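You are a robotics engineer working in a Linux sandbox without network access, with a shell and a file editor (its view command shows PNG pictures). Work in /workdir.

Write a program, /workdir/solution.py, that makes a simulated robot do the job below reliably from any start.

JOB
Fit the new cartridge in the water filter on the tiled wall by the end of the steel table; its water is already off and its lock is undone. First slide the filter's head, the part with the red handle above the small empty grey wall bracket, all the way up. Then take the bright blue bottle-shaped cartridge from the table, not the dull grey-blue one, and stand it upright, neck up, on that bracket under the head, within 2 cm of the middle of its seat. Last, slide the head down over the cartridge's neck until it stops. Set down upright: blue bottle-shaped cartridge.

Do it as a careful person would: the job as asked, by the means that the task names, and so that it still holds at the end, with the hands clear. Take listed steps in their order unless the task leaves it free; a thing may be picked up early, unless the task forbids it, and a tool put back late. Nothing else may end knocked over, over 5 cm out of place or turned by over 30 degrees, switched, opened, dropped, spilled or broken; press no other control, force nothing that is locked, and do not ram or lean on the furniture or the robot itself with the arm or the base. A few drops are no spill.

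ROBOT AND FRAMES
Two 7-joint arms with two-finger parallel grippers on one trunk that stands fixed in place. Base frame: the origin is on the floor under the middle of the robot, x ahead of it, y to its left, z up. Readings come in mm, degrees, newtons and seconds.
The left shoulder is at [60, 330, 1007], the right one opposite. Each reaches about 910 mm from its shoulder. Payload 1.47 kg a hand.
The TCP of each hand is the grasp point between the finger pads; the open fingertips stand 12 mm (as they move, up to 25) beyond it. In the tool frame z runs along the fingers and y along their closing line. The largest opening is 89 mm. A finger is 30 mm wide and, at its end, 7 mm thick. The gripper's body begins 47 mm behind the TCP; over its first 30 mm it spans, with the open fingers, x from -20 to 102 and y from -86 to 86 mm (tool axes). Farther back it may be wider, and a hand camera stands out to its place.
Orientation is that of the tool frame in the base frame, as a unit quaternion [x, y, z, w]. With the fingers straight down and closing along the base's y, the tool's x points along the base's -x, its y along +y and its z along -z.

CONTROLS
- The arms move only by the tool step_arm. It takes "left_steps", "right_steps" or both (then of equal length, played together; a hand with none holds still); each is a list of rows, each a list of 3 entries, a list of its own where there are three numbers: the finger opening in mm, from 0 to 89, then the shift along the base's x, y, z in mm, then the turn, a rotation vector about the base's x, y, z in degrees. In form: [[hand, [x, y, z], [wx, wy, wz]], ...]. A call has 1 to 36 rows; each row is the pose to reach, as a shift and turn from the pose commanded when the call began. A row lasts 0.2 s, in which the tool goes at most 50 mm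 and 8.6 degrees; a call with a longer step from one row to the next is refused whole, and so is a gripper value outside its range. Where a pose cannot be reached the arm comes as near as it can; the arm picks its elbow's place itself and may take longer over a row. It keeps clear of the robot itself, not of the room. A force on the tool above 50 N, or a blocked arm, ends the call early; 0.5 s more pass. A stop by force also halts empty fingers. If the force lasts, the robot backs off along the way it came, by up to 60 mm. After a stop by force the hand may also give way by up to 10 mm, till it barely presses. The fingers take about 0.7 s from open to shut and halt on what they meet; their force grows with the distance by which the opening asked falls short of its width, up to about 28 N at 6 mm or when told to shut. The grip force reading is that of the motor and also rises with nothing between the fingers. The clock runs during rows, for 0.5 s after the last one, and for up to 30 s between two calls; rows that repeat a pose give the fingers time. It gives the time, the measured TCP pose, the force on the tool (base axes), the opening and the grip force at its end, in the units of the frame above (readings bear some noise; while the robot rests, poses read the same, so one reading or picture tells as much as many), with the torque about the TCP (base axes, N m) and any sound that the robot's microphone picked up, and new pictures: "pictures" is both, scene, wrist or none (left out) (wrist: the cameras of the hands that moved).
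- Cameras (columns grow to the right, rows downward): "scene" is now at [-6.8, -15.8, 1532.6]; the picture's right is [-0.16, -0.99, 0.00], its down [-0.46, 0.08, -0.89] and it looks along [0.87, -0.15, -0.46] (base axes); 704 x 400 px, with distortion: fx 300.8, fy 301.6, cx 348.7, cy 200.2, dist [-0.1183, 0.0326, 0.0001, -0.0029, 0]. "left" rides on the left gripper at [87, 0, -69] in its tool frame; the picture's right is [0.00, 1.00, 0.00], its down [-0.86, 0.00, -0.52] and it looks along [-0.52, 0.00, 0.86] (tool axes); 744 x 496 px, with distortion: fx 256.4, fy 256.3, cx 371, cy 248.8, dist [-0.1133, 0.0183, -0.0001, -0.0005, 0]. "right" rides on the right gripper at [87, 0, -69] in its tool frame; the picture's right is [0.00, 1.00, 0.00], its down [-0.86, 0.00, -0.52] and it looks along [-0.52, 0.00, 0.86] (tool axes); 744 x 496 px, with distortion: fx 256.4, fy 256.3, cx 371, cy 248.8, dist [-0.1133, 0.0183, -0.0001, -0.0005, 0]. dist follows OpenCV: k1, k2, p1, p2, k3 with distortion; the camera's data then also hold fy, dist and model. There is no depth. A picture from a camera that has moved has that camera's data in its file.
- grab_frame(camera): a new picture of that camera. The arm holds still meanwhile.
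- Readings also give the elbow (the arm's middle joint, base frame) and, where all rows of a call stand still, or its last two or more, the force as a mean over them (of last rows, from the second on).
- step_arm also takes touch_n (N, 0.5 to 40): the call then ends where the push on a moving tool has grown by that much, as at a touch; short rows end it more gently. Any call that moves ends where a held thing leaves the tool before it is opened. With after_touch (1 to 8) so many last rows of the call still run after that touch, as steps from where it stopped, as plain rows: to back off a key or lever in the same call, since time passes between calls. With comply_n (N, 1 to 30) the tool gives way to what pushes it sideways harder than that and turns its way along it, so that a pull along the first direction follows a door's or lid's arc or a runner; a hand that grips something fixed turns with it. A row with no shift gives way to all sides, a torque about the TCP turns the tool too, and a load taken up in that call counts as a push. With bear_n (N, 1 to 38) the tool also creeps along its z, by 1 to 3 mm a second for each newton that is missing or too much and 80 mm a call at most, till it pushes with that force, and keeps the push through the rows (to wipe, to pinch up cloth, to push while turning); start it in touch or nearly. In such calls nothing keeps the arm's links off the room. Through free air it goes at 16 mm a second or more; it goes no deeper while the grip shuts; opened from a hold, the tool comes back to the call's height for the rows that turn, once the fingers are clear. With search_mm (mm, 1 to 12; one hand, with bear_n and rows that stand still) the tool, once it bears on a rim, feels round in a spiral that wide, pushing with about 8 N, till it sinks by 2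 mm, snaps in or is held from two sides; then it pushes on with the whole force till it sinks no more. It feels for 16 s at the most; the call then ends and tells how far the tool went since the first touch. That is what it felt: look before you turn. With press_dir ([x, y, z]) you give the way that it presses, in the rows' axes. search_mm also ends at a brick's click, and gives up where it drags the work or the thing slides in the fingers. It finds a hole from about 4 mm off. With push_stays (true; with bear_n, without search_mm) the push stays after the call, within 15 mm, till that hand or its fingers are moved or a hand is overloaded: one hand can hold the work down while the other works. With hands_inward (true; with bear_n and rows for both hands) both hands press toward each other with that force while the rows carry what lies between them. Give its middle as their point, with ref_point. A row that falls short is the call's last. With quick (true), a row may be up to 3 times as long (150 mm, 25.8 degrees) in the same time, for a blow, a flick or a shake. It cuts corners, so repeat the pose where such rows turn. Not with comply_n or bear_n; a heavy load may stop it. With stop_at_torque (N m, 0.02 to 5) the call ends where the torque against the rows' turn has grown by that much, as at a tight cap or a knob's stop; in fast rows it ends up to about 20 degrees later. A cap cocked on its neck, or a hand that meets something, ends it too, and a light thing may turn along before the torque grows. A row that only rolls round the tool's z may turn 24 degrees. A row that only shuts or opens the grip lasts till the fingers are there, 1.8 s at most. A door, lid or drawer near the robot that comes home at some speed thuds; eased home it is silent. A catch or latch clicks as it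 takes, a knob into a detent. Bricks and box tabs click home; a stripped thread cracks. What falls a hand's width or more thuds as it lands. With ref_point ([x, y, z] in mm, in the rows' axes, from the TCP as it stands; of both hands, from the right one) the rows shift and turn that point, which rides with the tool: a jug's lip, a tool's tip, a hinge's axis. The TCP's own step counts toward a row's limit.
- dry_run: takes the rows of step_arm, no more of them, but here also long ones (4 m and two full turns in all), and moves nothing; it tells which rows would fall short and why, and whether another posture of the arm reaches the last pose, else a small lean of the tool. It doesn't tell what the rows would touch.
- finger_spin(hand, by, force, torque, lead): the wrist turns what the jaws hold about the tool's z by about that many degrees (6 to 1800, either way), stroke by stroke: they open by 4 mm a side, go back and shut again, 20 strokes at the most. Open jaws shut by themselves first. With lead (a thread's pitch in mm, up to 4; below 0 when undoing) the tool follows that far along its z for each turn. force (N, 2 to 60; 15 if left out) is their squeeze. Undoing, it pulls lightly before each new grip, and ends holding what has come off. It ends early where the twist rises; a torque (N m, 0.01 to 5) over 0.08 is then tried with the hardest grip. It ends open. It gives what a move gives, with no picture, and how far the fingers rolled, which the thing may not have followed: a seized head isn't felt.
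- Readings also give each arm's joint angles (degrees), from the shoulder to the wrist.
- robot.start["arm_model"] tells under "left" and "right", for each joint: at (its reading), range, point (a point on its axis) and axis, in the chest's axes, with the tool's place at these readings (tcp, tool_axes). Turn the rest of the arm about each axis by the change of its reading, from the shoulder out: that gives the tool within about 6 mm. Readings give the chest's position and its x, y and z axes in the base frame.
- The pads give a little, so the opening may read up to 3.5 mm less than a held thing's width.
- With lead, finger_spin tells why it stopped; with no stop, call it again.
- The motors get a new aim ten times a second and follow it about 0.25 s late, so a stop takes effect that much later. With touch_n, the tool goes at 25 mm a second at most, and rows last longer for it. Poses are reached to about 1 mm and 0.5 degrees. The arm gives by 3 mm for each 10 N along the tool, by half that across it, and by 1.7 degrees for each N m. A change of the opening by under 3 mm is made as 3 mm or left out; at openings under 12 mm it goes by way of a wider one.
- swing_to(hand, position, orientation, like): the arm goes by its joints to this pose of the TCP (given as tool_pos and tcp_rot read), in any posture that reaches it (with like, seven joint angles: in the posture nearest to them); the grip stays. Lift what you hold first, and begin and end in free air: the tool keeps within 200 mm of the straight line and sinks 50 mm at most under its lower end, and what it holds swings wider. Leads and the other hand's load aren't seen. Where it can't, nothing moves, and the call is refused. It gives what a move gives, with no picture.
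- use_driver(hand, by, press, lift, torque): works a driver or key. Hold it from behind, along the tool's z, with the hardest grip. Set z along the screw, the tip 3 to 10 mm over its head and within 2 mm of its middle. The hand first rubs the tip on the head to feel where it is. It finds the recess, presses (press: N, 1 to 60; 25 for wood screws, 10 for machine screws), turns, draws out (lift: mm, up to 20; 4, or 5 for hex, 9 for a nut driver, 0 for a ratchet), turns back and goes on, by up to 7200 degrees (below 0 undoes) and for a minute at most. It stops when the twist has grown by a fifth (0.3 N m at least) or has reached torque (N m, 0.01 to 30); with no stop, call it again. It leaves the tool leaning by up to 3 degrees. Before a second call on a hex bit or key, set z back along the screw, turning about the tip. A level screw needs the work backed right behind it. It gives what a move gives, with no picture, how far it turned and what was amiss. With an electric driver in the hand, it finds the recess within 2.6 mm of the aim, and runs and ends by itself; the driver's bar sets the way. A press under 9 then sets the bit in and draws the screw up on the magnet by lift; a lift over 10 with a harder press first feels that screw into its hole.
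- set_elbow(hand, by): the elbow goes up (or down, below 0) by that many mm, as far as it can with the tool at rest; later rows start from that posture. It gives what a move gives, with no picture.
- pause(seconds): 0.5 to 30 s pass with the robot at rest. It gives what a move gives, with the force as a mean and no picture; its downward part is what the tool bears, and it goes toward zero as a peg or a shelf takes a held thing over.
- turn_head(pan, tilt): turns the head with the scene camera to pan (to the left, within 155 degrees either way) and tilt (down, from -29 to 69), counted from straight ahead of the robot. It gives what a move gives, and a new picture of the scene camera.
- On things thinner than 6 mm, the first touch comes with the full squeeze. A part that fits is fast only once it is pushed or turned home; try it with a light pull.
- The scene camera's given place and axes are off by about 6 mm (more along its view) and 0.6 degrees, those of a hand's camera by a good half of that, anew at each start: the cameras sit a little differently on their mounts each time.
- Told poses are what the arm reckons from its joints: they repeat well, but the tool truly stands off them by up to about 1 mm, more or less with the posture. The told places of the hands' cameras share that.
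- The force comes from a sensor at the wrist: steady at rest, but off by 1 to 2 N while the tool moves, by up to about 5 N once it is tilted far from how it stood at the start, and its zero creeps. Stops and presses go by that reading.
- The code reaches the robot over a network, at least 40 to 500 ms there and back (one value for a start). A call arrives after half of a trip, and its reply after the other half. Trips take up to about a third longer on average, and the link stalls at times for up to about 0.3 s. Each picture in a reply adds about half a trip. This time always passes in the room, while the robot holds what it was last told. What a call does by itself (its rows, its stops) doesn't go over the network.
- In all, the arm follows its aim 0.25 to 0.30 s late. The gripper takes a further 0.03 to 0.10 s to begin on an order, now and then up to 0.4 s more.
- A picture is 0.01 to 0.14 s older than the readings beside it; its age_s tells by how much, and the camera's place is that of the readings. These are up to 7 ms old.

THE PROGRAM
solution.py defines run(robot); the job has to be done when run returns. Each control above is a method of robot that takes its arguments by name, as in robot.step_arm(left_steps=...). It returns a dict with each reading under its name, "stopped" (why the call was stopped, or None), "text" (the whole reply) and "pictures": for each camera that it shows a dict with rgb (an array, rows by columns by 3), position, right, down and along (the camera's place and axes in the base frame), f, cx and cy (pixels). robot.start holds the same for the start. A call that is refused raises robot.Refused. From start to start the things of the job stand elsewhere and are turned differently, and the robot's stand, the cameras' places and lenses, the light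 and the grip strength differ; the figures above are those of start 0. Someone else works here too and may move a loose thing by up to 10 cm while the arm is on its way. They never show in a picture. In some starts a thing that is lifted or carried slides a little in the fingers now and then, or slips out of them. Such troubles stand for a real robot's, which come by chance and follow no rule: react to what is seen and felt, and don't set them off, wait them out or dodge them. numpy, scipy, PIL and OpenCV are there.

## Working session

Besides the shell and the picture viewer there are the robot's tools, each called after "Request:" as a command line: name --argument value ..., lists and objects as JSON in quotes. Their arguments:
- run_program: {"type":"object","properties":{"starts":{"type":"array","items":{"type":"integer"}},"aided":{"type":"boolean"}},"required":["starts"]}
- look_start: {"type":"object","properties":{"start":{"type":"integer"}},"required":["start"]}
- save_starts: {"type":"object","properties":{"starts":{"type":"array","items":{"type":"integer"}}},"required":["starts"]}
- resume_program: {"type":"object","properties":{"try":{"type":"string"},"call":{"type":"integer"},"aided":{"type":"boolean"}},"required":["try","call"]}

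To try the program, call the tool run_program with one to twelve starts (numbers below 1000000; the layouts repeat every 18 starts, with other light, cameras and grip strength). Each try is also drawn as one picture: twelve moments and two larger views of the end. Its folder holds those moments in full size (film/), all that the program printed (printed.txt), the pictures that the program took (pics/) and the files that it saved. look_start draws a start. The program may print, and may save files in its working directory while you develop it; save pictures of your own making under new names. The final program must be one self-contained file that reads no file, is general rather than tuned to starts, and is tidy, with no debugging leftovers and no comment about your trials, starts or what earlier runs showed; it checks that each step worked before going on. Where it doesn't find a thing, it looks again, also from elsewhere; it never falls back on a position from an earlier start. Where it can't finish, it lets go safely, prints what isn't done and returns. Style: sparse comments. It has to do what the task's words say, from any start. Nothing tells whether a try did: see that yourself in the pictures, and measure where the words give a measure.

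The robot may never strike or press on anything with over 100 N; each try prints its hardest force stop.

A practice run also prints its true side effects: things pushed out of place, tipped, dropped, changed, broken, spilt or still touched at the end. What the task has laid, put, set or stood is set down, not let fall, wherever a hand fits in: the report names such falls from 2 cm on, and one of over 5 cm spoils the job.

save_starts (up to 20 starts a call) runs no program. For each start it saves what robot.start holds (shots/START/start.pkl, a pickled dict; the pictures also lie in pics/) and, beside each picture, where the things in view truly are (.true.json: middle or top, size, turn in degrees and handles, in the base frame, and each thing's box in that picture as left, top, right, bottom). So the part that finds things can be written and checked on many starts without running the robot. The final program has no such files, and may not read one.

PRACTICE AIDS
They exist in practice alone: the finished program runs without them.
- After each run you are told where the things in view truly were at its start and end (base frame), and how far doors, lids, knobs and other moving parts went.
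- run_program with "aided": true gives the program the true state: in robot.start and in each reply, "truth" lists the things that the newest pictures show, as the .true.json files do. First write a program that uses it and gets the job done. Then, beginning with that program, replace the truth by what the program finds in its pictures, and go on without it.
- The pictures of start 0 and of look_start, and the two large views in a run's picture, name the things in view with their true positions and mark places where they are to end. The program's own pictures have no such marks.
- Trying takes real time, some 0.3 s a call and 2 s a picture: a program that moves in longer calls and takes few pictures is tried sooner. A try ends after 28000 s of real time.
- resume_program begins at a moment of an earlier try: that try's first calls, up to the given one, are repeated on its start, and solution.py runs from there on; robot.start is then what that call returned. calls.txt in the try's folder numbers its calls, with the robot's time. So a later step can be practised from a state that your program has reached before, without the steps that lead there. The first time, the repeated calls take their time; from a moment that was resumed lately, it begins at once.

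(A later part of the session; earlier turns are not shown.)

```bash
cd /workdir/dev; cat part_c.py
```

```text
# ---------------------------------------------------------------- arm model and planning

LOW = np.array([-175, -116, -175, -3, -175, -95, -175.0])
HIGH = np.array([175, 118, 175, 181, 175, 178, 175.0])
SAFE_LOW, SAFE_HIGH = LOW + (6, 6, 6, 41, 6, 4, 6), HIGH - (6, 6, 6, 10, 6, 6, 6)
UPPER, FORE, WRIST = np.array([52.5, 0, 293]), np.array([-77.5, 0, 342.5]), np.array([-76, 0, 246.8])
MOUNT = np.diag([-1.0, -1.0, 1.0])
TORQUE_LIMITS = np.array([49.3, 49.3, 29.3, 29.2, 29.3, 19.3, 19.3])
# Joint that carries it, weight and centre of each link of the right arm.
LINK_WEIGHTS = ((1, 18.3, (0, 17, 129)), (2, 16.1, (47, 25, 285)), (3, 17.0, (-70, -12, 116)),
                (4, 12.9, (0, -16, -26)), (5, 13.0, (-65, -21, 33)), (6, 10.8, (5, 0, -105)))
# Balls (x, y, z, radius) that cover the right arm, by the joint that carries them; the left is its mirror image.
LINK_BALLS = (
    (0, ((0, 0, -200, 62), (0, 0, -100, 56), (0, 0, 0, 56))),
    (1, ((0, 90, 0, 54), (0, 85, 70, 54), (0, 25, 130, 52))),
    (2, ((0, 0, 200, 50), (25, 0, 255, 50), (52, 20, 293, 48))),
    (3, ((0, -40, 0, 46), (0, -95, 0, 44), (-40, -85, 30, 44), (-77, -65, 65, 48), (-77, -10, 125, 47),
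         (-77, 0, 185, 45))),
    (4, ((0, -20, -115, 44), (0, -65, -60, 38), (0, -75, 0, 42))),
    (5, ((0, 0, 0, 44), (-38, 0, 0, 43), (-76, 0, -10, 43), (-76, 0, 55, 42))),
)
HAND_BALLS = ((0, 0, -135, 46), (0, 20, -85, 38), (0, -20, -85, 38), (55, 0, -92, 16), (82, 0, -68, 22))
FINGER_BALLS = ((0, 5, 2, 15), (0, 12, -27, 16), (0, 21, -58, 21))
INNER, OUTER, FOREARM = slice(0, 9), slice(15, None), slice(13, 18)
LINK_COUNT = sum(len(balls) for _, balls in LINK_BALLS)

Stroke = namedtuple("Stroke", "rot points cost tag", defaults=(0.0, None))
Plan = namedtuple("Plan", "cost stroke path joints end")


class Arm:
    def __init__(self, hand, chest):
        self.side = 1 if hand == "right" else -1
        self.shoulder = np.array(chest) + (60, -330 * self.side, 0)
        self.signs = np.array([self.side, 1] * 3 + [self.side], float)

    def frames(self, q):
        """Origin and rotation after each joint; the last is the tool's."""
        pos, rot, out = np.broadcast_to(self.shoulder, q.shape[:-1] + (3,)), np.eye(3), []
        for j, link in enumerate((None, None, None, UPPER, FORE, None, WRIST)):
            if link is not None:
                pos = pos + rot @ link
            rot = rot @ turn(1 if j % 2 else 2, q[..., j] * self.signs[j])
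            out.append(Pose(pos, rot if j < 6 else rot @ MOUNT))
        return out

    def balls(self, q, opening, held=None):
        frames = self.frames(q)
        hand = list(HAND_BALLS) + [(x, side * (y + opening / 2), z, r) for x, y, z, r in FINGER_BALLS
                                   for side in (-1, 1)]
        if held is not None:
            hand += [(*(held.foot + held.axis * along), 40) for along in (38, 85, 130, 172)]
            hand += [(*p, 10) for p in surface(held, ((9, 30), (221, 10)), 5)]
        groups = [(frames[j], np.array(b, float) * (1, self.side, 1, 1)) for j, b in LINK_BALLS]
        groups.append((frames[6], np.array(hand, float)))
        return (np.concatenate([f.pos[..., None, :] + b[:, :3] @ flip(f.rot) for f, b in groups], axis=-2),
                np.concatenate([b[:, 3] for _, b in groups]))

    def strength(self, q):
        """The largest upward push of the tool before a joint runs out of torque."""
        frames, most = self.frames(q), []
        centres = [(j, weight, frames[j].pos + frames[j].rot @ (np.array(centre) * (1, self.side, 1)))
                   for j, weight, centre in LINK_WEIGHTS]
        for j, frame in enumerate(frames):
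            lever = np.cross(UP, frame.rot[..., 1 if j % 2 else 2]) / 1000
            own = sum(weight * ((centre - frame.pos) * lever).sum(-1) for k, weight, centre in centres if k >= j)
            per_newton = ((frames[6].pos - frame.pos) * lever).sum(-1)
            most.append((TORQUE_LIMITS[j] - np.sign(per_newton) * own) / (np.abs(per_newton) + 1e-6))
        return np.min(most, axis=0)

    def postures(self, pos, rot, step=6):
        """Joint angles that reach the pose, sampled over the last joint."""
        q7 = np.arange(-168.0, 169, step)
        r6 = rot @ MOUNT @ turn(2, -q7)
        back = self.shoulder - pos + r6 @ WRIST
        with np.errstate(invalid="ignore"):
            q4 = np.degrees(np.arccos(((back ** 2).sum(1) - UPPER @ UPPER - FORE @ FORE)
                                      / (2 * np.linalg.norm(UPPER) * np.linalg.norm(FORE)))
                            + np.arctan2(UPPER[0], UPPER[2]) - np.arctan2(FORE[0], FORE[2]))
            in4, in6 = -(turn(1, -q4) @ UPPER + FORE), np.einsum("nji,nj->ni", r6, back)
            spread = np.arccos(in4[:, 2] / np.hypot(in6[:, 0], in6[:, 2]))
        out = []
        for wrist in (1, -1):
            q6 = np.degrees(wrist * spread - np.arctan2(in6[:, 0], in6[:, 2]))
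            in5 = np.einsum("nij,nj->ni", turn(1, q6), in6)
            q5 = np.degrees(np.arctan2(0, in4[:, 0]) - np.arctan2(in5[:, 1], in5[:, 0]))
            r3 = r6 @ turn(1, -q6) @ turn(2, -q5) @ turn(1, -q4)
            for s in (1, -1):
                first = np.degrees([np.arctan2(s * r3[:, 1, 2], s * r3[:, 0, 2]),
                                    s * np.arccos(r3[:, 2, 2].clip(-1, 1)),
                                    np.arctan2(s * r3[:, 2, 1], -s * r3[:, 2, 0])])
                out.append(np.column_stack([*first, q4, q5, q6, q7]))
        q = np.vstack(out) * self.signs
        q = wrap(q[np.isfinite(q).all(1)] - (LOW + HIGH) / 2) + (LOW + HIGH) / 2
        return q[((q > SAFE_LOW) & (q < SAFE_HIGH)).all(1)]

    def jacobian(self, frames):
        axes = np.stack([f.rot[..., 1 if j % 2 else 2] for j, f in enumerate(frames)], -2) * self.signs[:, None]
        levers = frames[6].pos[..., None, :] - np.stack([f.pos for f in frames], -2)
        return flip(np.concatenate([np.cross(axes, levers) / 500, axes], axis=-1))

    def elbow_height(self, q):
        return self.frames(q)[3].pos[..., 2]

    def swivel(self, q, way):
        """The postures passed as the elbow goes up (way 1) or down (-1) with the tool at rest."""
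        tool, passed = self.frames(q)[6], [q]
        for _ in range(40):
            free = 4 * np.linalg.svd(self.jacobian(self.frames(q)))[2][-1]
            free *= way * np.sign(self.elbow_height(q + free) - self.elbow_height(q - free))
            joints, ok = self.follow(q + free, tool.pos[None, None], tool.rot[None, None])
            if not ok[0] or way * (self.elbow_height(joints[0, 0]) - self.elbow_height(q)) < 0.15:
                break
            q = joints[0, 0]
            passed.append(q)
        return np.array(passed)

    def follow(self, q, pos, rot):
        """Joints along tool paths, moving the joints as little as possible like step_arm; and which paths work."""
        q = np.array(np.broadcast_to(q, (len(pos), 7)))
        low, high = np.minimum(SAFE_LOW, q - 2), np.maximum(SAFE_HIGH, q + 2)
        joints, alive = np.zeros(pos.shape[:2] + (7,)), np.arange(len(pos))
        for t in range(pos.shape[1]):
            now = before = q[alive]
            for _ in range(2):
                frames = self.frames(now)
                jac = self.jacobian(frames)
                error = np.hstack([(pos[alive, t] - frames[6].pos) / 500,
                                   0.5 * np.cross(flip(frames[6].rot), flip(rot[alive, t])).sum(1)])
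                square = jac @ flip(jac)
                now = now + np.degrees(flip(jac) @ np.linalg.solve(square + 1e-6 * np.eye(6), error[..., None]))[..., 0]
            q[alive] = joints[alive, t] = now
            alive = alive[((now > low[alive]) & (now < high[alive]) & (np.abs(now - before) < 20)).all(1)
                          & (np.abs(error).max(1) < 0.02) & (np.linalg.eigvalsh(square)[:, 0] > 0.002)]
            if not len(alive):
                break
        return joints, np.isin(np.arange(len(pos)), alive)


def box_distance(points, boxes):
    boxes = np.array(boxes, np.float32)
    outside = [np.maximum(boxes[:, i, 0] - points[..., i, None], points[..., i, None] - boxes[:, i, 1]).clip(0)
               for i in range(3)]
    return np.sqrt((outside[0] ** 2 + outside[1] ** 2 + outside[2] ** 2).min(-1))


def capsule_distance(points, start, end, radius):
    line = np.subtract(end, start)
    along = ((points - start) @ line / (line @ line)).clip(0, 1)
    return np.linalg.norm(points - start - along[..., None] * line, axis=-1) - radius


def ball_distance(a, ra, b, rb):
    squares = (a ** 2).sum(-1)[..., None] + (b ** 2).sum(-1)[..., None, :] - 2 * a @ flip(b)
    return (np.sqrt(squares.clip(0)) - rb).min(-1) - ra


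class Planner:
    """Finds a way for one arm to the start of one of several straight strokes, and along it."""

    def __init__(self, arm, other, frame, things, opening=WIDE, held=None, handled=None, doubt=0.0, push=16.0):
        self.arm, self.other, self.frame, self.things = arm, other, frame, things
        self.opening, self.held, self.handled, self.doubt, self.push = opening, held, handled, doubt, push
        self.random = np.random.default_rng()

    def gaps(self, q, in_stroke):
        """Room to spare for each ball. Only in a stroke may the hand meet the handled thing or go in among others."""
        points, radii = self.arm.balls(q, self.opening, None if in_stroke else self.held)
        on_hand = np.arange(len(radii)) >= LINK_COUNT
        if self.frame is None:
            gap = box_distance(points, BLIND_BOXES)
        else:
            boxes = FIXED_BOXES if in_stroke or self.held else FIXED_BOXES + (ABOVE_TABLE,)
            gap = box_distance(((points - self.frame.pos) @ self.frame.rot).astype(np.float32), boxes)
        for name, capsules in self.things.items():
            for capsule in capsules:
                meant = on_hand & in_stroke & (name == self.handled)
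                gap = np.minimum(gap, capsule_distance(points, *capsule) + 500 * meant)
        gap = gap - radii - self.doubt - np.where(on_hand, 4 if in_stroke else 10, 14)
        own = np.minimum.reduce([capsule_distance(points, (-120, 0, 700), (-70, 0, 1450), 45),
                                 box_distance(points, (((-140, 70), (-130, 130), (1480, 1600)),
                                                       ((-180, 150), (-430, 430), (0, 745))))]) - radii
        if self.other is not None:
            own = np.minimum(own, ball_distance(points, radii, *self.other))
        own[:, OUTER] = np.minimum(own[:, OUTER], ball_distance(points[:, OUTER], radii[OUTER],
                                                                points[:, INNER], radii[INNER]))
        own[:, on_hand] = np.minimum(own[:, on_hand], 12 + ball_distance(points[:, on_hand], radii[on_hand],
                                                                         points[:, FOREARM], radii[FOREARM]))
        return np.minimum(gap, own - 25)[:, 3:]

    def check(self, q, pos, rot, in_stroke, escape=False):
        """Joints and cost of each path; the cost is infinite where it is blocked."""
        joints, ok = self.arm.follow(q, pos, rot)
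        cost, alive = np.full(len(pos), np.inf), np.flatnonzero(ok)
        least = np.minimum(self.gaps(q[None], in_stroke) - 1.5, 0) if escape else 0.0
        tight = np.zeros(len(pos))
        for t in sorted(range(pos.shape[1]), key=lambda t: t % 3):
            if len(alive):
                gaps = self.gaps(joints[alive, t], in_stroke)
                tight[alive] = np.maximum(tight[alive], ((1 - gaps / 45).clip(0) ** 2).sum(1) ** 0.5)
                alive = alive[(gaps > least).all(1)]
        limits = (1 - np.minimum(joints - SAFE_LOW, SAFE_HIGH - joints) / 15).clip(0).max((1, 2))
        travel = np.linalg.norm(np.diff(joints, axis=1), axis=2).sum(1)
        cost[alive] = (100 * tight + 50 * limits + 0.3 * travel)[alive]
        return joints, cost

    def check_strokes(self, q, strokes, escape=False):
        points = np.array([s.points for s in strokes])
        steps = np.linspace(0, 1, 6)[1:, None]
        pos = np.concatenate([points[:, :1]] + [points[:, i, None] * (1 - steps) + points[:, i + 1, None] * steps
                                                for i in range(points.shape[1] - 1)], axis=1)
        rot = np.repeat(np.array([s.rot for s in strokes])[:, None], pos.shape[1], axis=1)
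        joints, cost = self.check(q, pos, rot, True, escape)
        return joints[:, -1], cost + self.weakness(joints[:, pos.shape[1] // 2]) + [s.cost for s in strokes]

    def weakness(self, q):
        return 25 * (self.push - self.arm.strength(q)).clip(0)

    def best_elbow(self, q, stroke):
        """How far to raise the elbow for the stroke's best posture."""
        options = []
        for way in (1, -1):
            passed = self.arm.swivel(q, way)
            passed = passed[:1 + np.cumprod(self.gaps(passed[1:], False).min(1) > 8).sum()]
            options += zip(self.check_strokes(passed, [stroke] * len(passed))[1], self.arm.elbow_height(passed))
        cost, height = min(options)
        return height - options[0][1] if cost < options[0][0] - 30 else 0.0

    def goals(self, q, strokes):
        """Postures from which a stroke can be made, the most promising first."""
        pairs = []
        for stroke in strokes:
            found = self.arm.postures(stroke.points[0], stroke.rot)
            if len(found):
                found = found[self.gaps(found, False).min(1) > 0]
            best = found[np.argsort(0.4 * np.linalg.norm(found - q, axis=1) + self.weakness(found))]
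            pairs += [(stroke, goal) for goal in best[:32:2]]
        if not pairs:
            return []
        goals = np.array([goal for _, goal in pairs])
        cost = self.check_strokes(goals, [s for s, _ in pairs])[1] + 0.4 * np.linalg.norm(goals - q, axis=1)
        return [pairs[i] for i in np.argsort(cost) if np.isfinite(cost[i])]

    def ways(self, q, goals, wildness):
        """Random tool paths from curves in joint space; what is held is kept or brought upright."""
        t = np.linspace(0, 1, 31)[:, None]
        size = self.random.uniform(0, wildness, (len(goals), 1, 1))
        bends = self.random.normal(size=(2, len(goals), 1, 7)) * size
        curve = q + (goals[:, None] - q) * t + 3 * t * (1 - t) * ((1 - t) * bends[0] + t * bends[1])
        pos, rot = self.arm.frames(curve)[6]
        pos = pos + UP * np.sin(np.pi * t).clip(0) ** 0.8 * self.random.uniform(-2, 5, size.shape).clip(0) * size
        if self.held is not None:
            axis = rot @ self.held.axis
            lean = np.arccos(axis[..., 2].clip(-1, 1))
            excess = (lean - lean[:, :1] * (1 - t[:, 0] ** 2)).clip(0)
            rot = from_rotvec(unit(np.cross(axis, UP) + 1e-12) * excess[..., None]) @ rot
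        return pos, rot

    def plans(self, q, strokes):
        """Workable plans, the best first, one for each stroke at most."""
        pairs, found = self.goals(q, strokes), []
        for wildness, depth in ((15, 30), (35, 100), (60, 300), (60, 1000)) if pairs else ():
            picks = (self.random.random(500) ** 1.5 * min(depth, len(pairs))).astype(int)
            pos, rot = self.ways(q, np.array([pairs[i][1] for i in picks]), wildness)
            joints, cost = self.check(q, pos, rot, False, escape=True)
            clear = np.flatnonzero(np.isfinite(cost))
            if len(clear):
                ends, more = self.check_strokes(joints[clear, -1], [pairs[picks[i]][0] for i in clear])
                found += [Plan(cost[i] + c, pairs[picks[i]][0], Pose(pos[i], rot[i]), joints[i], end)
                          for i, end, c in zip(clear, ends, more) if np.isfinite(c)]
            if len(found) > 20:
                break
        best = {}
        for plan in sorted(found, key=lambda p: p.cost):
            best.setdefault(id(plan.stroke), plan)
        return list(best.values())
```

```bash
cd /workdir/dev; cat part_d.py
```

```text
# ---------------------------------------------------------------- strokes

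STANDOFF, HOVER_Z, LIFT, SKIM = 80.0, 1190.0, 40.0, 18.0
GRIPS = ((130, 0), (130, 12), (145, 12), (150, 22))     # height on the cartridge, pitch of the hand


def capsule(rod, profile, margin):
    radius = max(r for _, r in profile)
    return rod.foot + rod.axis * radius / 2, rod.foot + rod.axis * (profile[-1][0] - radius * 0.8), radius + margin


def head_capsules(frame, lift):
    z = HANDLE_Z + lift
    return [(*to_base(frame, ((-20, 0, z), (-95, 0, z))), 12), (*to_base(frame, ((0, 0, z + 8), (0, 0, 1290))), 32)]


def lookout_strokes(arm, target, places=((340, 1540), (400, 1480))):
    """High poses before the shoulder, by reach and height, with the hand camera on the target."""
    strokes = []
    for reach, height in places:
        for inward in (-10, 5, 20):
            pos = arm.shoulder * (1, 1, 0) + heading(inward * arm.side) * reach + UP * height
            sight = target - pos
            dip = np.clip(-np.degrees(np.arcsin(unit(sight)[2])) - 20, 15, 45)
            strokes += [Stroke(tool_across(UP, heading(bearing(sight) + swing), dip + more), [pos], abs(swing) - more)
                        for swing in (-40, -20, 0, 20, 40) for more in (0, -15)]
    return strokes


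def inspecting_strokes(frame):
    strokes = []
    for yaw in range(-40, 41, 20):
        for rise, pitch in ((0, 0), (40, 12)):
            pos = to_base(frame, (-70, 0, HANDLE_Z + rise) - heading(yaw) * 170)
            strokes.append(Stroke(frame.rot @ tool_across(UP, heading(yaw), pitch), [pos], abs(abs(yaw) - 20)))
    return strokes


def handle_stroke(frame, rot, lift, goal, cost=0.0):
    points = [(HANDLE_GRIP_X - back, 0, HANDLE_Z + z) for back, z in ((STANDOFF, lift), (0, lift), (0, goal),
                                                                     (STANDOFF, goal))]
    return Stroke(rot, to_base(frame, points), cost)


def handle_strokes(frame, lift, goal):
    return [handle_stroke(frame, frame.rot @ turn(0, roll) @ tool_across(UP, heading(0), pitch), lift, goal,
                          abs(roll) + 1.5 * abs(pitch))
            for roll in (0, -20, 20, -45, 45) for pitch in (0, 15, -12)]


def pick_stroke(rod, rot, height, cost=0.0):
    """Hover, stand off, grip and lift. The tag is how the cartridge then sits in the hand."""
    grip = rod.foot + rod.axis * height - 2 * rot[:, 2]
    before = grip - rot[:, 2] * STANDOFF
    points = [(*before[:2], HOVER_Z), before, grip, (*grip[:2], TABLE_Z + height + LIFT)]
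    return Stroke(rot, np.array(points), cost, rod_in(Pose(grip, rot), rod))


def pick_strokes(rod, shoulder):
    if lean(rod) < 45:
        ahead = bearing(rod.foot - shoulder)
        return [pick_stroke(rod, tool_across(UP, heading(ahead + yaw), pitch), height, pitch)
                for yaw in range(-90, 91, 10) for height, pitch in GRIPS]
    side = np.cross(rod.axis, UP)
    return [pick_stroke(rod, tool_across(rod.axis, side * np.tan(np.radians(roll)) - UP, pitch), 122,
                        2 * abs(roll) + abs(pitch))
            for roll in (0, -12, 12, -24, 24, -36, 36) for pitch in (0, 12, 22, 32, -10, -22, -34)]


def standing_pose(spot, yaw, held):
    rot = tool_across(UP, heading(yaw)) @ tool_across(held.axis, UP).T
    return Pose(spot - rot @ held.foot, rot)


def seat_stroke(frame, yaw, held, cost=0.0):
    """In under the raised head, down and back. The tag is the hand's heading."""
    pos, rot = standing_pose(frame.pos + UP * SEAT_Z, yaw, held)
    back = heading(yaw) * -130
    return Stroke(rot, np.array([pos + back + UP * SKIM, pos + UP * SKIM, pos, pos + 0.7 * back]), cost, yaw)


def seat_strokes(frame, held):
    return [seat_stroke(frame, bearing(frame.rot[:, 0]) + yaw, held, abs(yaw) / 2) for yaw in range(-40, 51, 10)]


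def table_strokes(spots, shoulder, held):
    """Down on one of the (spot, cost) pairs, back and up. The tag is the spot."""
    strokes = []
    for spot, cost in spots:
        for yaw in bearing(spot - shoulder) + np.arange(-75, 76, 25):
            pos, rot = standing_pose(spot, yaw, held)
            back = pos - heading(yaw) * STANDOFF
            strokes.append(Stroke(rot, np.array([pos + UP * LIFT, pos, back, (*back[:2], HOVER_Z)]), cost, spot))
    return strokes


# ---------------------------------------------------------------- moving

class Body:
    """The robot's moves and cameras, with its latest readings."""

    def __init__(self, robot):
        self.robot, self.state = robot, robot.start
        self.arms = {hand: Arm(hand, self.state["chest position"]) for hand in HANDS}
        self.opening = dict.fromkeys(HANDS, WIDE)
        self.shifts = {hand: [] for hand in HANDS}

    def read(self, hand, name):
        return np.array(self.state[f"{hand}_{name}"], float)

    def joints(self, hand):
        return self.read(hand, "joint angles")

    def tool(self, hand):
        return Pose(self.read(hand, "tool_pos"), Rotation.from_quat(self.read(hand, "tcp_rot")).as_matrix())

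    def balls(self, hand):
        return self.arms[hand].balls(self.joints(hand), float(self.read(hand, "grip_width")))

    def view(self, camera, picture=None):
        picture = picture or self.robot.grab_frame(camera=camera)["pictures"][camera]
        view = View(picture, camera in HANDS, [ball for h in HANDS if h != camera for ball in zip(*self.balls(h))])
        if camera in HANDS:
            tool, shifts = self.tool(camera), self.shifts[camera]
            if len(shifts) < 5 and self.read(camera, "grip_width") > WIDE - 1.5:
                shifts += [s for s in [camera_shift(view, tool)] if s is not None]
            if shifts:
                view.origin += tool.rot @ np.median(shifts, axis=0)
        return view

    def head_view(self, pan, tilt):
        self.state = self.robot.turn_head(pan=float(pan), tilt=float(np.clip(tilt, -25, 65)))
        return self.view("scene", self.state["pictures"]["scene"])

    def step(self, hand, pos, rot, **options):
        """Pass through the poses; returns why the call was stopped, if it was."""
        tool = self.tool(hand)
        rows = [[self.opening[hand], shift.tolist(), swing.tolist()]
                for shift, swing in zip(pos - tool.pos, np.degrees(rotvec(rot @ tool.rot.T)))]
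        self.state = self.robot.step_arm(**{f"{hand}_steps": rows}, **{k: float(v) for k, v in options.items()})
        return self.state["stopped"]

    def line(self, hand, pos, rot=None, pace=18.0, **options):
        tool = self.tool(hand)
        swing = np.zeros(3) if rot is None else rotvec(rot @ tool.rot.T)
        count = int(min(max(np.linalg.norm(pos - tool.pos) / pace, np.linalg.norm(swing) / 0.08) + 1, 35))
        t = np.append(np.linspace(0, 1, count + 1)[1:], 1)[:, None]
        return self.step(hand, tool.pos + (pos - tool.pos) * t, from_rotvec(swing * t) @ tool.rot, **options)

    def arrive(self, hand, pos, rot, **options):
        """Go straight to the pose and correct what is left; tells whether the hand got there."""
        for _ in range(3):
            if self.line(hand, pos, rot, **options):
                return False
            tool = self.tool(hand)
            miss = max(np.linalg.norm(tool.pos - pos), 120 * np.linalg.norm(rotvec(rot @ tool.rot.T)))
            if miss < 1.5:
                break
        return miss < 4

    def bend_elbow(self, hand):
        """Draw the wrist in where the arm is so straight that its motion can't be foreseen."""
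        arm, q, tool = self.arms[hand], self.joints(hand), self.tool(hand)
        inward = arm.shoulder - arm.frames(q)[5].pos
        excess = np.linalg.norm(inward) - 620
        if excess > 5:
            self.line(hand, tool.pos + unit(inward) * excess, pace=4)
            if self.joints(hand)[3] < 30:
                self.state = self.robot.swing_to(hand=hand, position=self.tool(hand).pos.tolist(),
                                                 orientation=self.read(hand, "tcp_rot").tolist(),
                                                 like=[*q[:3], 57.0, *q[4:]])

    def fingers(self, hand, opening):
        self.opening[hand] = opening
        self.state = self.robot.step_arm(**{f"{hand}_steps": [[opening, [0, 0, 0], [0, 0, 0]]] * 4})
        return float(self.read(hand, "grip_width"))

    def travel(self, hand, plan):
        """Follow the plan's path in short legs; gives up where the arm isn't where the plan has it."""
        pos, rot = plan.path
        swings = rotvec(rot[1:] @ flip(rot[:-1]))
        sizes = np.maximum.reduce([np.linalg.norm(np.diff(pos, axis=0), axis=1) / 26,
                                   np.degrees(np.linalg.norm(swings, axis=1)) / 5.5,
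                                   np.abs(np.diff(plan.joints, axis=0)).max(1) / 7]) + 1e-6
        ends = np.append(0, np.cumsum(sizes))
        marks = np.interp(np.linspace(0, ends[-1], int(ends[-1]) + 2)[1:], ends, np.arange(len(pos)))
        for leg in np.array_split(marks, len(marks) // 14 + 1):
            leg = np.append(leg, leg[-1])
            i = np.minimum(leg.astype(int), len(swings) - 1)
            t = (leg - i)[:, None]
            stopped = self.step(hand, pos[i] + (pos[i + 1] - pos[i]) * t, from_rotvec(swings[i] * t) @ rot[i])
            planned = plan.joints[i[-1]] + (plan.joints[i[-1] + 1] - plan.joints[i[-1]]) * t[-1]
            now, meant = (self.arms[hand].balls(q, WIDE)[0] for q in (self.joints(hand), planned))
            if stopped or np.linalg.norm(now - meant, axis=1).max() > 18:
                return False
        return True


# ---------------------------------------------------------------- the job

class Job(Body):
    def __init__(self, robot):
        super().__init__(robot)
        self.frame, self.doubt, self.lift = None, 0.0, 0.0
        self.things, self.parked = {}, set()
        self.held = {}

    def table(self):
        return to_base(self.frame, TABLE_MIDDLE)

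    def by_nearness(self, point):
        return sorted(HANDS, key=lambda hand: np.linalg.norm(self.arms[hand].shoulder - point))

    def planner(self, hand, alone=False, **options):
        things = dict(self.things)
        if self.frame is not None:
            things["head"] = head_capsules(self.frame, self.lift)
        options.setdefault("held", self.held.get(hand))
        if options["held"]:
            things.pop("cartridge", None)
            options["opening"] = 2 * RADIUS
        return Planner(self.arms[hand], None if alone else self.balls(other(hand)), self.frame, things,
                       doubt=self.doubt, **options)

    def allows(self, hand, stroke, **options):
        """Whether the stroke can be made from where the hand is."""
        stroke = stroke._replace(points=np.vstack([self.tool(hand).pos, stroke.points]))
        planner = self.planner(hand, **options)
        planner.doubt -= 5
        return np.isfinite(planner.check_strokes(self.joints(hand), [stroke], escape=True)[1][0])

    def go(self, hand, strokes, accept=None, **options):
        """Bring the hand to the start of one of the strokes and return that one, or None."""
        self.parked.discard(hand)
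        for _ in range(6):
            plans = self.planner(hand, **options).plans(self.joints(hand), strokes)
            plan = next(filter(accept, plans[:6]), None)
            if plan is None:
                return None
            arrived = self.travel(hand, plan)
            self.check_grip(hand)
            if arrived:
                return plan.stroke
        return None

    def swivel(self, hand, stroke, **options):
        for _ in range(6):
            rise = self.planner(hand, **options).best_elbow(self.joints(hand), stroke)
            if abs(rise) < 3:
                return
            try:
                self.state = self.robot.set_elbow(hand=hand, by=float(np.clip(rise, -35, 35)))
            except self.robot.Refused:
                return

    def park(self, hand):
        if hand not in self.parked and self.go(hand, lookout_strokes(self.arms[hand], self.table())):
            self.parked.add(hand)

    def reach(self, hands, strokes, **options):
        """The first of the hands that gets to one of the strokes, with the other out of its way."""
        for hand in hands:
            if self.planner(hand, alone=True, **options).goals(self.joints(hand), strokes):
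                self.park(other(hand))
                for retry in (False, True):
                    if retry:
                        self.park(hand)
                    stroke = self.go(hand, strokes, **options)
                    if stroke:
                        return hand, stroke
        raise Trouble("no arm has a clear way there")

    # The filter and its head.

    def locate_filter(self):
        self.frame = find_filter([self.view(name, picture) for name, picture in self.state["pictures"].items()])
        for hand in HANDS:
            self.bend_elbow(hand)
        for place in ((320, 1540), (300, 1400)):
            if self.frame is not None:
                return
            for hand in HANDS:
                arm = self.arms[hand]
                self.go(hand, lookout_strokes(arm, arm.shoulder + heading(0) * 800, [place]))
            views = [self.head_view(pan, 25) for pan in (-70, 70, 35, -35, 0)]
            self.frame = find_filter(views + [self.view(hand) for hand in HANDS])
        if self.frame is None:
            raise Trouble("the filter isn't in sight")

    def measure_filter(self):
        views, strokes, self.doubt = [], inspecting_strokes(self.frame), 25.0
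        for _ in range(4):
            hand, stroke = self.reach(self.by_nearness(self.frame.pos), strokes)
            views.append(self.view(hand))
            found = refine_filter(views, self.frame)
            if found:
                (self.frame, self.lift), self.doubt = found, 0.0
                return views
            strokes = [s for s in strokes if np.linalg.norm(s.points[0] - stroke.points[0]) > 50]
        raise Trouble("the head's handle isn't in sight")

    def push_to_stop(self, hand, distance):
        """Slide the gripped head by about that height; tells whether its stop was felt."""
        way, start, rest = UP * np.sign(distance), self.tool(hand).pos, self.read(hand, "force")

        def left():
            return abs(distance) - (self.tool(hand).pos - start) @ way

        def load():
            return (rest - self.read(hand, "force")) @ way

        drag = 0.0
        for _ in range(5):
            if left() > 12 and load() < 40:
                self.line(hand, self.tool(hand).pos + way * min(left() - 7, 30), pace=5, touch_n=44 - max(load(), 4))
                drag = max(drag, load())
        for more in (8, 16, 40):
            stopped = self.line(hand, self.tool(hand).pos + way * 55, pace=1.6,
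                                touch_n=np.clip(min(drag + more, 44) - load(), 2, 40))
            if not stopped or left() < 3:
                break
        felt = bool(stopped) and left() < 3
        for _ in range(4):
            if load() > 4:
                self.line(hand, self.tool(hand).pos - way * 0.4 * load())
        return felt

    def slide_head(self, goal, views=()):
        """Slide the head to its upper or lower stop. Earlier views of it, if given, sharpen the frame."""
        hands = sorted(self.by_nearness(self.frame.pos), key=lambda hand: hand in self.parked)
        for _ in range(4):
            options = dict(opening=NARROW + 15, handled="head", push=44 if goal else 0)
            hand, stroke = self.reach(hands, handle_strokes(self.frame, self.lift, goal), **options)
            self.swivel(hand, stroke, **options)
            view = self.view(hand)
            if views:
                self.frame, self.lift = refine_filter([*views, view], self.frame) or (self.frame, self.lift)
                views = ()
            before, grip, _, _ = handle_stroke(self.frame, stroke.rot, self.lift, goal).points
            aim = head_lift(view, self.frame, self.lift)
            if aim is not None:
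                before, grip = (p + UP * (aim - self.lift) for p in (before, grip))
            self.opening[hand], felt = NARROW, False
            if self.arrive(hand, before, stroke.rot) and self.arrive(hand, grip, stroke.rot, pace=5, touch_n=10):
                if 14 < self.fingers(hand, SHUT) < 27:
                    felt = self.push_to_stop(hand, goal + HANDLE_Z - grip[2])
                self.fingers(hand, NARROW)
            self.line(hand, np.append(before[:2], self.tool(hand).pos[2]), pace=10)
            self.fingers(hand, WIDE)
            seen = head_lift(self.view(hand), self.frame, goal)
            if felt and (seen is None or abs(seen - goal) < 5):
                self.lift = goal
                return hand
            self.lift = self.lift if seen is None else float(np.clip(seen, 0, TRAVEL))
            hands.reverse()
        raise Trouble("the head doesn't reach its stop")

    # The cartridge.

    def table_views(self, hands=HANDS):
        sight = self.table() - UP * 1530
        return ([self.head_view(bearing(sight), -np.degrees(np.arcsin(unit(sight)[2])))]
                + [self.view(hand) for hand in hands])

    def survey(self, views):
        """Note what stands on the table; returns the cartridge, or None."""
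        for colour, profile in (("dull", CARTRIDGE), ("teal", CAN)):
            rod = find_other(views, self.frame, colour, profile)
            if rod is not None:
                self.things[colour] = [capsule(rod, profile, 8)]
        rod = find_cartridge(views, self.frame)
        if rod is not None:
            self.things["cartridge"] = [capsule(rod, CARTRIDGE, 4)]
        return rod

    def locate_cartridge(self):
        for hand in HANDS:
            self.park(hand)
        rod = self.survey(self.table_views())
        for hand in self.by_nearness(self.table()):
            if rod is None and self.go(hand, lookout_strokes(self.arms[hand], self.table(), ((560, 1380), (640, 1300)))):
                rod = self.survey(self.table_views())
                self.park(hand)
        if rod is None:
            raise Trouble("the blue cartridge isn't in sight on the table")
        return rod

    def way_to_seat(self, hand, q, held):
        return self.planner(hand, alone=True, held=held).plans(q, seat_strokes(self.frame, held))

    def hover(self, rod):
        """Go above the cartridge, if possible with a hand and a grip that also reach the seat."""
        hands = sorted(self.by_nearness(rod.foot), key=lambda hand: hand in self.parked)
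        for direct in (True, False):
            for hand in hands:
                strokes, q = pick_strokes(rod, self.arms[hand].shoulder), self.joints(hand)
                if direct:
                    grips = {tuple(s.tag.foot.round()): s.tag for s in strokes}
                    good = [key for key, held in grips.items() if self.planner(hand, alone=True, held=held)
                            .goals(q, seat_strokes(self.frame, held))]
                    strokes = [s for s in strokes if tuple(s.tag.foot.round()) in good]
                if not self.planner(hand, alone=True, handled="cartridge").goals(q, strokes):
                    continue
                self.park(other(hand))
                stroke = self.go(hand, strokes, lambda plan: not direct
                                 or self.way_to_seat(hand, plan.end, plan.stroke.tag), handled="cartridge")
                if stroke:
                    return hand, stroke
        raise Trouble("no hand can get at the cartridge")

    def aimed_at(self, rod, stroke):
        """The same kind of pick for the cartridge as now seen."""
        pitch = np.degrees(np.arcsin(-stroke.tag.axis[2]))
        return pick_stroke(rod, tool_across(rod.axis, stroke.rot[:, 2], pitch), -stroke.tag.foot @ stroke.tag.axis)

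    def take(self):
        rod = self.locate_cartridge()
        for _ in range(4):
            hand, stroke = self.hover(rod)
            planned, rod = rod, self.survey(self.table_views())
            if rod is None:
                raise Mishap("the cartridge is out of sight")
            if apart(rod, planned) < 35 and self.allows(hand, self.aimed_at(rod, stroke), handled="cartridge"):
                break
        else:
            raise Mishap("the things on the table don't keep their places")
        stroke = self.aimed_at(rod, stroke)
        try:
            self.line(hand, stroke.points[0], stroke.rot)
            for back in (1, 0.45, 0):
                _, before, grip, _ = stroke.points
                if not self.arrive(hand, grip + (before - grip) * back, stroke.rot, pace=18 if back == 1 else 8):
                    raise Mishap("the hand is held up on its way to the cartridge")
                view = self.view(hand)
                seen = find_cartridge([view], self.frame, rod)
                if seen is None or apart(seen, rod) > (25 if back == 1 else 12):
                    raise Mishap("the cartridge has moved")
                if back:
                    rod, stroke = seen, self.aimed_at(seen, stroke)
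            self.grip(hand, rod, stroke.points[3])
        except Mishap:
            self.withdraw(hand, stroke)
            raise
        return hand

    def grip(self, hand, rod, lifted):
        rest = self.read(hand, "force")
        self.fingers(hand, SHUT)
        held = rod_in(self.tool(hand), rod)
        self.held[hand] = Rod(held.foot * (1, 0, 1), unit(held.axis * (1, 0, 1)))
        self.check_grip(hand)
        self.line(hand, lifted, pace=8)
        self.check_grip(hand)
        if (rest - self.read(hand, "force"))[2] < 3:
            del self.held[hand]
            raise Mishap("the cartridge didn't come along")
        self.sense_held(hand)

    def check_grip(self, hand):
        if hand in self.held and abs(self.read(hand, "grip_width") - 2 * RADIUS) > 7:
            del self.held[hand]
            self.fingers(hand, WIDE)
            raise Mishap("the cartridge slipped out of the fingers")

    def sense_held(self, hand):
        """Look how the cartridge sits in the hand; returns how far it has slid."""
        self.check_grip(hand)
        tool, before = self.tool(hand), self.held[hand]
        seen = track_cartridge(self.view(hand), rod_from(tool, before), (10, 10, 10, 3, 3))
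        if seen is not None:
            seen = rod_in(tool, seen)
            self.held[hand] = Rod(seen.foot * (1, 0, 1), unit(seen.axis * (1, 0, 1)))
        return apart(before, self.held[hand])

    def withdraw(self, hand, stroke):
        self.fingers(hand, WIDE)
        tool, before = self.tool(hand), stroke.points[1]
        back = tool.pos - tool.rot[:, 2] * max((tool.pos - before) @ tool.rot[:, 2], 0)
        self.line(hand, back, pace=10)
        self.line(hand, np.append(back[:2], max(back[2], HOVER_Z)))

    def set_down(self, hand, height):
        """Lower the cartridge until it touches down at about that height, and let go."""
        for _ in range(3):
            tool = self.tool(hand)
            above = rod_from(tool, self.held[hand]).foot[2] - height
            touched = self.line(hand, tool.pos - UP * np.clip(above + 18, 8, 55), pace=1.6, touch_n=5)
            self.check_grip(hand)
            self.sense_held(hand)
            above = rod_from(self.tool(hand), self.held[hand]).foot[2] - height
            if touched and abs(above) < 10:
                self.line(hand, self.tool(hand).pos - UP * 1.5)
                del self.held[hand]
                self.fingers(hand, WIDE)
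                return
            if above < -10:
                break
        self.line(hand, self.tool(hand).pos + UP * (SKIM - min(above, 0)), pace=5)
        raise Mishap("nothing takes the cartridge's weight")

    def put_on_table(self, hand):
        """Stand the cartridge on a free spot, near the arm that is best placed for the seat."""
        shoulder = self.arms[self.by_nearness(self.frame.pos)[0]].shoulder
        spots = to_base(self.frame, corners((range(-470, -100, 45), (-345, -390, -440, -490), TABLE_Z)))
        room = np.min([np.full(len(spots), 170.0)] + [capsule_distance(spots + UP * 60, *self.things[name][0])
                                                      for name in ("dull", "teal") if name in self.things], axis=0)
        cost = 0.3 * np.abs(np.linalg.norm(spots - shoulder, axis=1) - 680) - room
        spots = [(spots[i], cost[i]) for i in np.argsort(cost) if room[i] > 70][:12]
        stroke = self.go(hand, table_strokes(spots, self.arms[hand].shoulder, self.held[hand]))
        if stroke is None:
            raise Trouble("there is no free spot to put the cartridge")
        self.sense_held(hand)
        self.line(hand, *standing_pose(stroke.tag + UP * SKIM, bearing(stroke.rot[:, 2]), self.held[hand]), pace=6)
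        self.set_down(hand, TABLE_Z)
        self.things["cartridge"] = [capsule(Rod(stroke.tag, UP), CARTRIDGE, 4)]
        self.withdraw(hand, stroke._replace(points=stroke.points[1:]))

    def put_on_seat(self, hand):
        """Tells whether the cartridge now stands on the seat; if not, it is still in the hand."""
        stroke = self.go(hand, seat_strokes(self.frame, self.held[hand]))
        if stroke is None:
            return False
        yaw, seat = stroke.tag, Rod(self.frame.pos + UP * SEAT_Z, UP)
        self.sense_held(hand)
        stroke = seat_stroke(self.frame, yaw, self.held[hand])
        self.line(hand, stroke.points[0], stroke.rot, pace=8)
        if not self.allows(hand, stroke):
            return False
        for _ in range(3):
            for _ in range(3):
                stroke = seat_stroke(self.frame, yaw, self.held[hand])
                arrived = self.arrive(hand, stroke.points[1], stroke.rot, pace=5, touch_n=6)
                if self.sense_held(hand) < 6 and arrived:
                    break
            else:
                self.line(hand, stroke.points[0], pace=8)
                return False
            self.set_down(hand, SEAT_Z)
            grip = self.tool(hand)
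            self.line(hand, grip.pos - heading(yaw) * 90, pace=8)
            rod = self.see_on_seat(hand)
            self.things["cartridge"] = [capsule(rod, CARTRIDGE, 2)]
            if np.linalg.norm((rod.foot - seat.foot)[:2]) < 12:
                return True
            pos = np.append(rod.foot[:2], grip.pos[2]) - 2 * heading(yaw)
            self.line(hand, pos - heading(yaw) * 90)
            self.arrive(hand, pos, grip.rot, pace=8)
            self.grip(hand, rod, pos + UP * SKIM)
        return False

    def see_on_seat(self, hand):
        view, z = self.view(hand), HANDLE_Z + self.lift
        view.blockers += [(to_base(self.frame, (x, 0, z)), r) for x, r in ((0, 38), (-50, 16), (-72, 15), (-94, 15))]
        rod = track_cartridge(view, Rod(self.frame.pos + UP * SEAT_Z, UP), (30, 30, 1, 2, 2))
        if rod is None or lean(rod) > 8:
            raise Trouble("the cartridge isn't seen standing on the bracket")
        return Rod(np.append((rod.foot + rod.axis * 150)[:2], SEAT_Z), UP)

    def fit_cartridge(self):
        for _ in range(8):
            try:
                hand = next(iter(self.held), None) or self.take()
                if self.put_on_seat(hand):
                    return
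                self.put_on_table(hand)
            except Mishap as mishap:
                print(f"Trying again: {mishap}.")
        raise Trouble("too many tries failed")

    def let_go(self):
        for hand in list(self.held):
            self.put_on_table(hand)
        for hand in HANDS:
            self.park(hand)


def other(hand):
    return HANDS[hand == "left"]


def run(robot):
    job = Job(robot)
    left = ["slide the head up", "stand the cartridge on the bracket", "slide the head down"]
    try:
        job.locate_filter()
        job.slide_head(TRAVEL, job.measure_filter())
        left.pop(0)
        job.fit_cartridge()
        left.pop(0)
        hand = job.slide_head(0.0)
        job.see_on_seat(hand)
        print("Done: the cartridge stands on the bracket and the head is down.")
    except (Trouble, robot.Refused) as trouble:
        print(f"Stopped: {trouble}. Not done: {'; '.join(left)}.")
        try:
            if job.frame is not None:
                job.let_go()
        except (Trouble, robot.Refused) as trouble:
            print(f"The hands stay where they are: {trouble}.")
```

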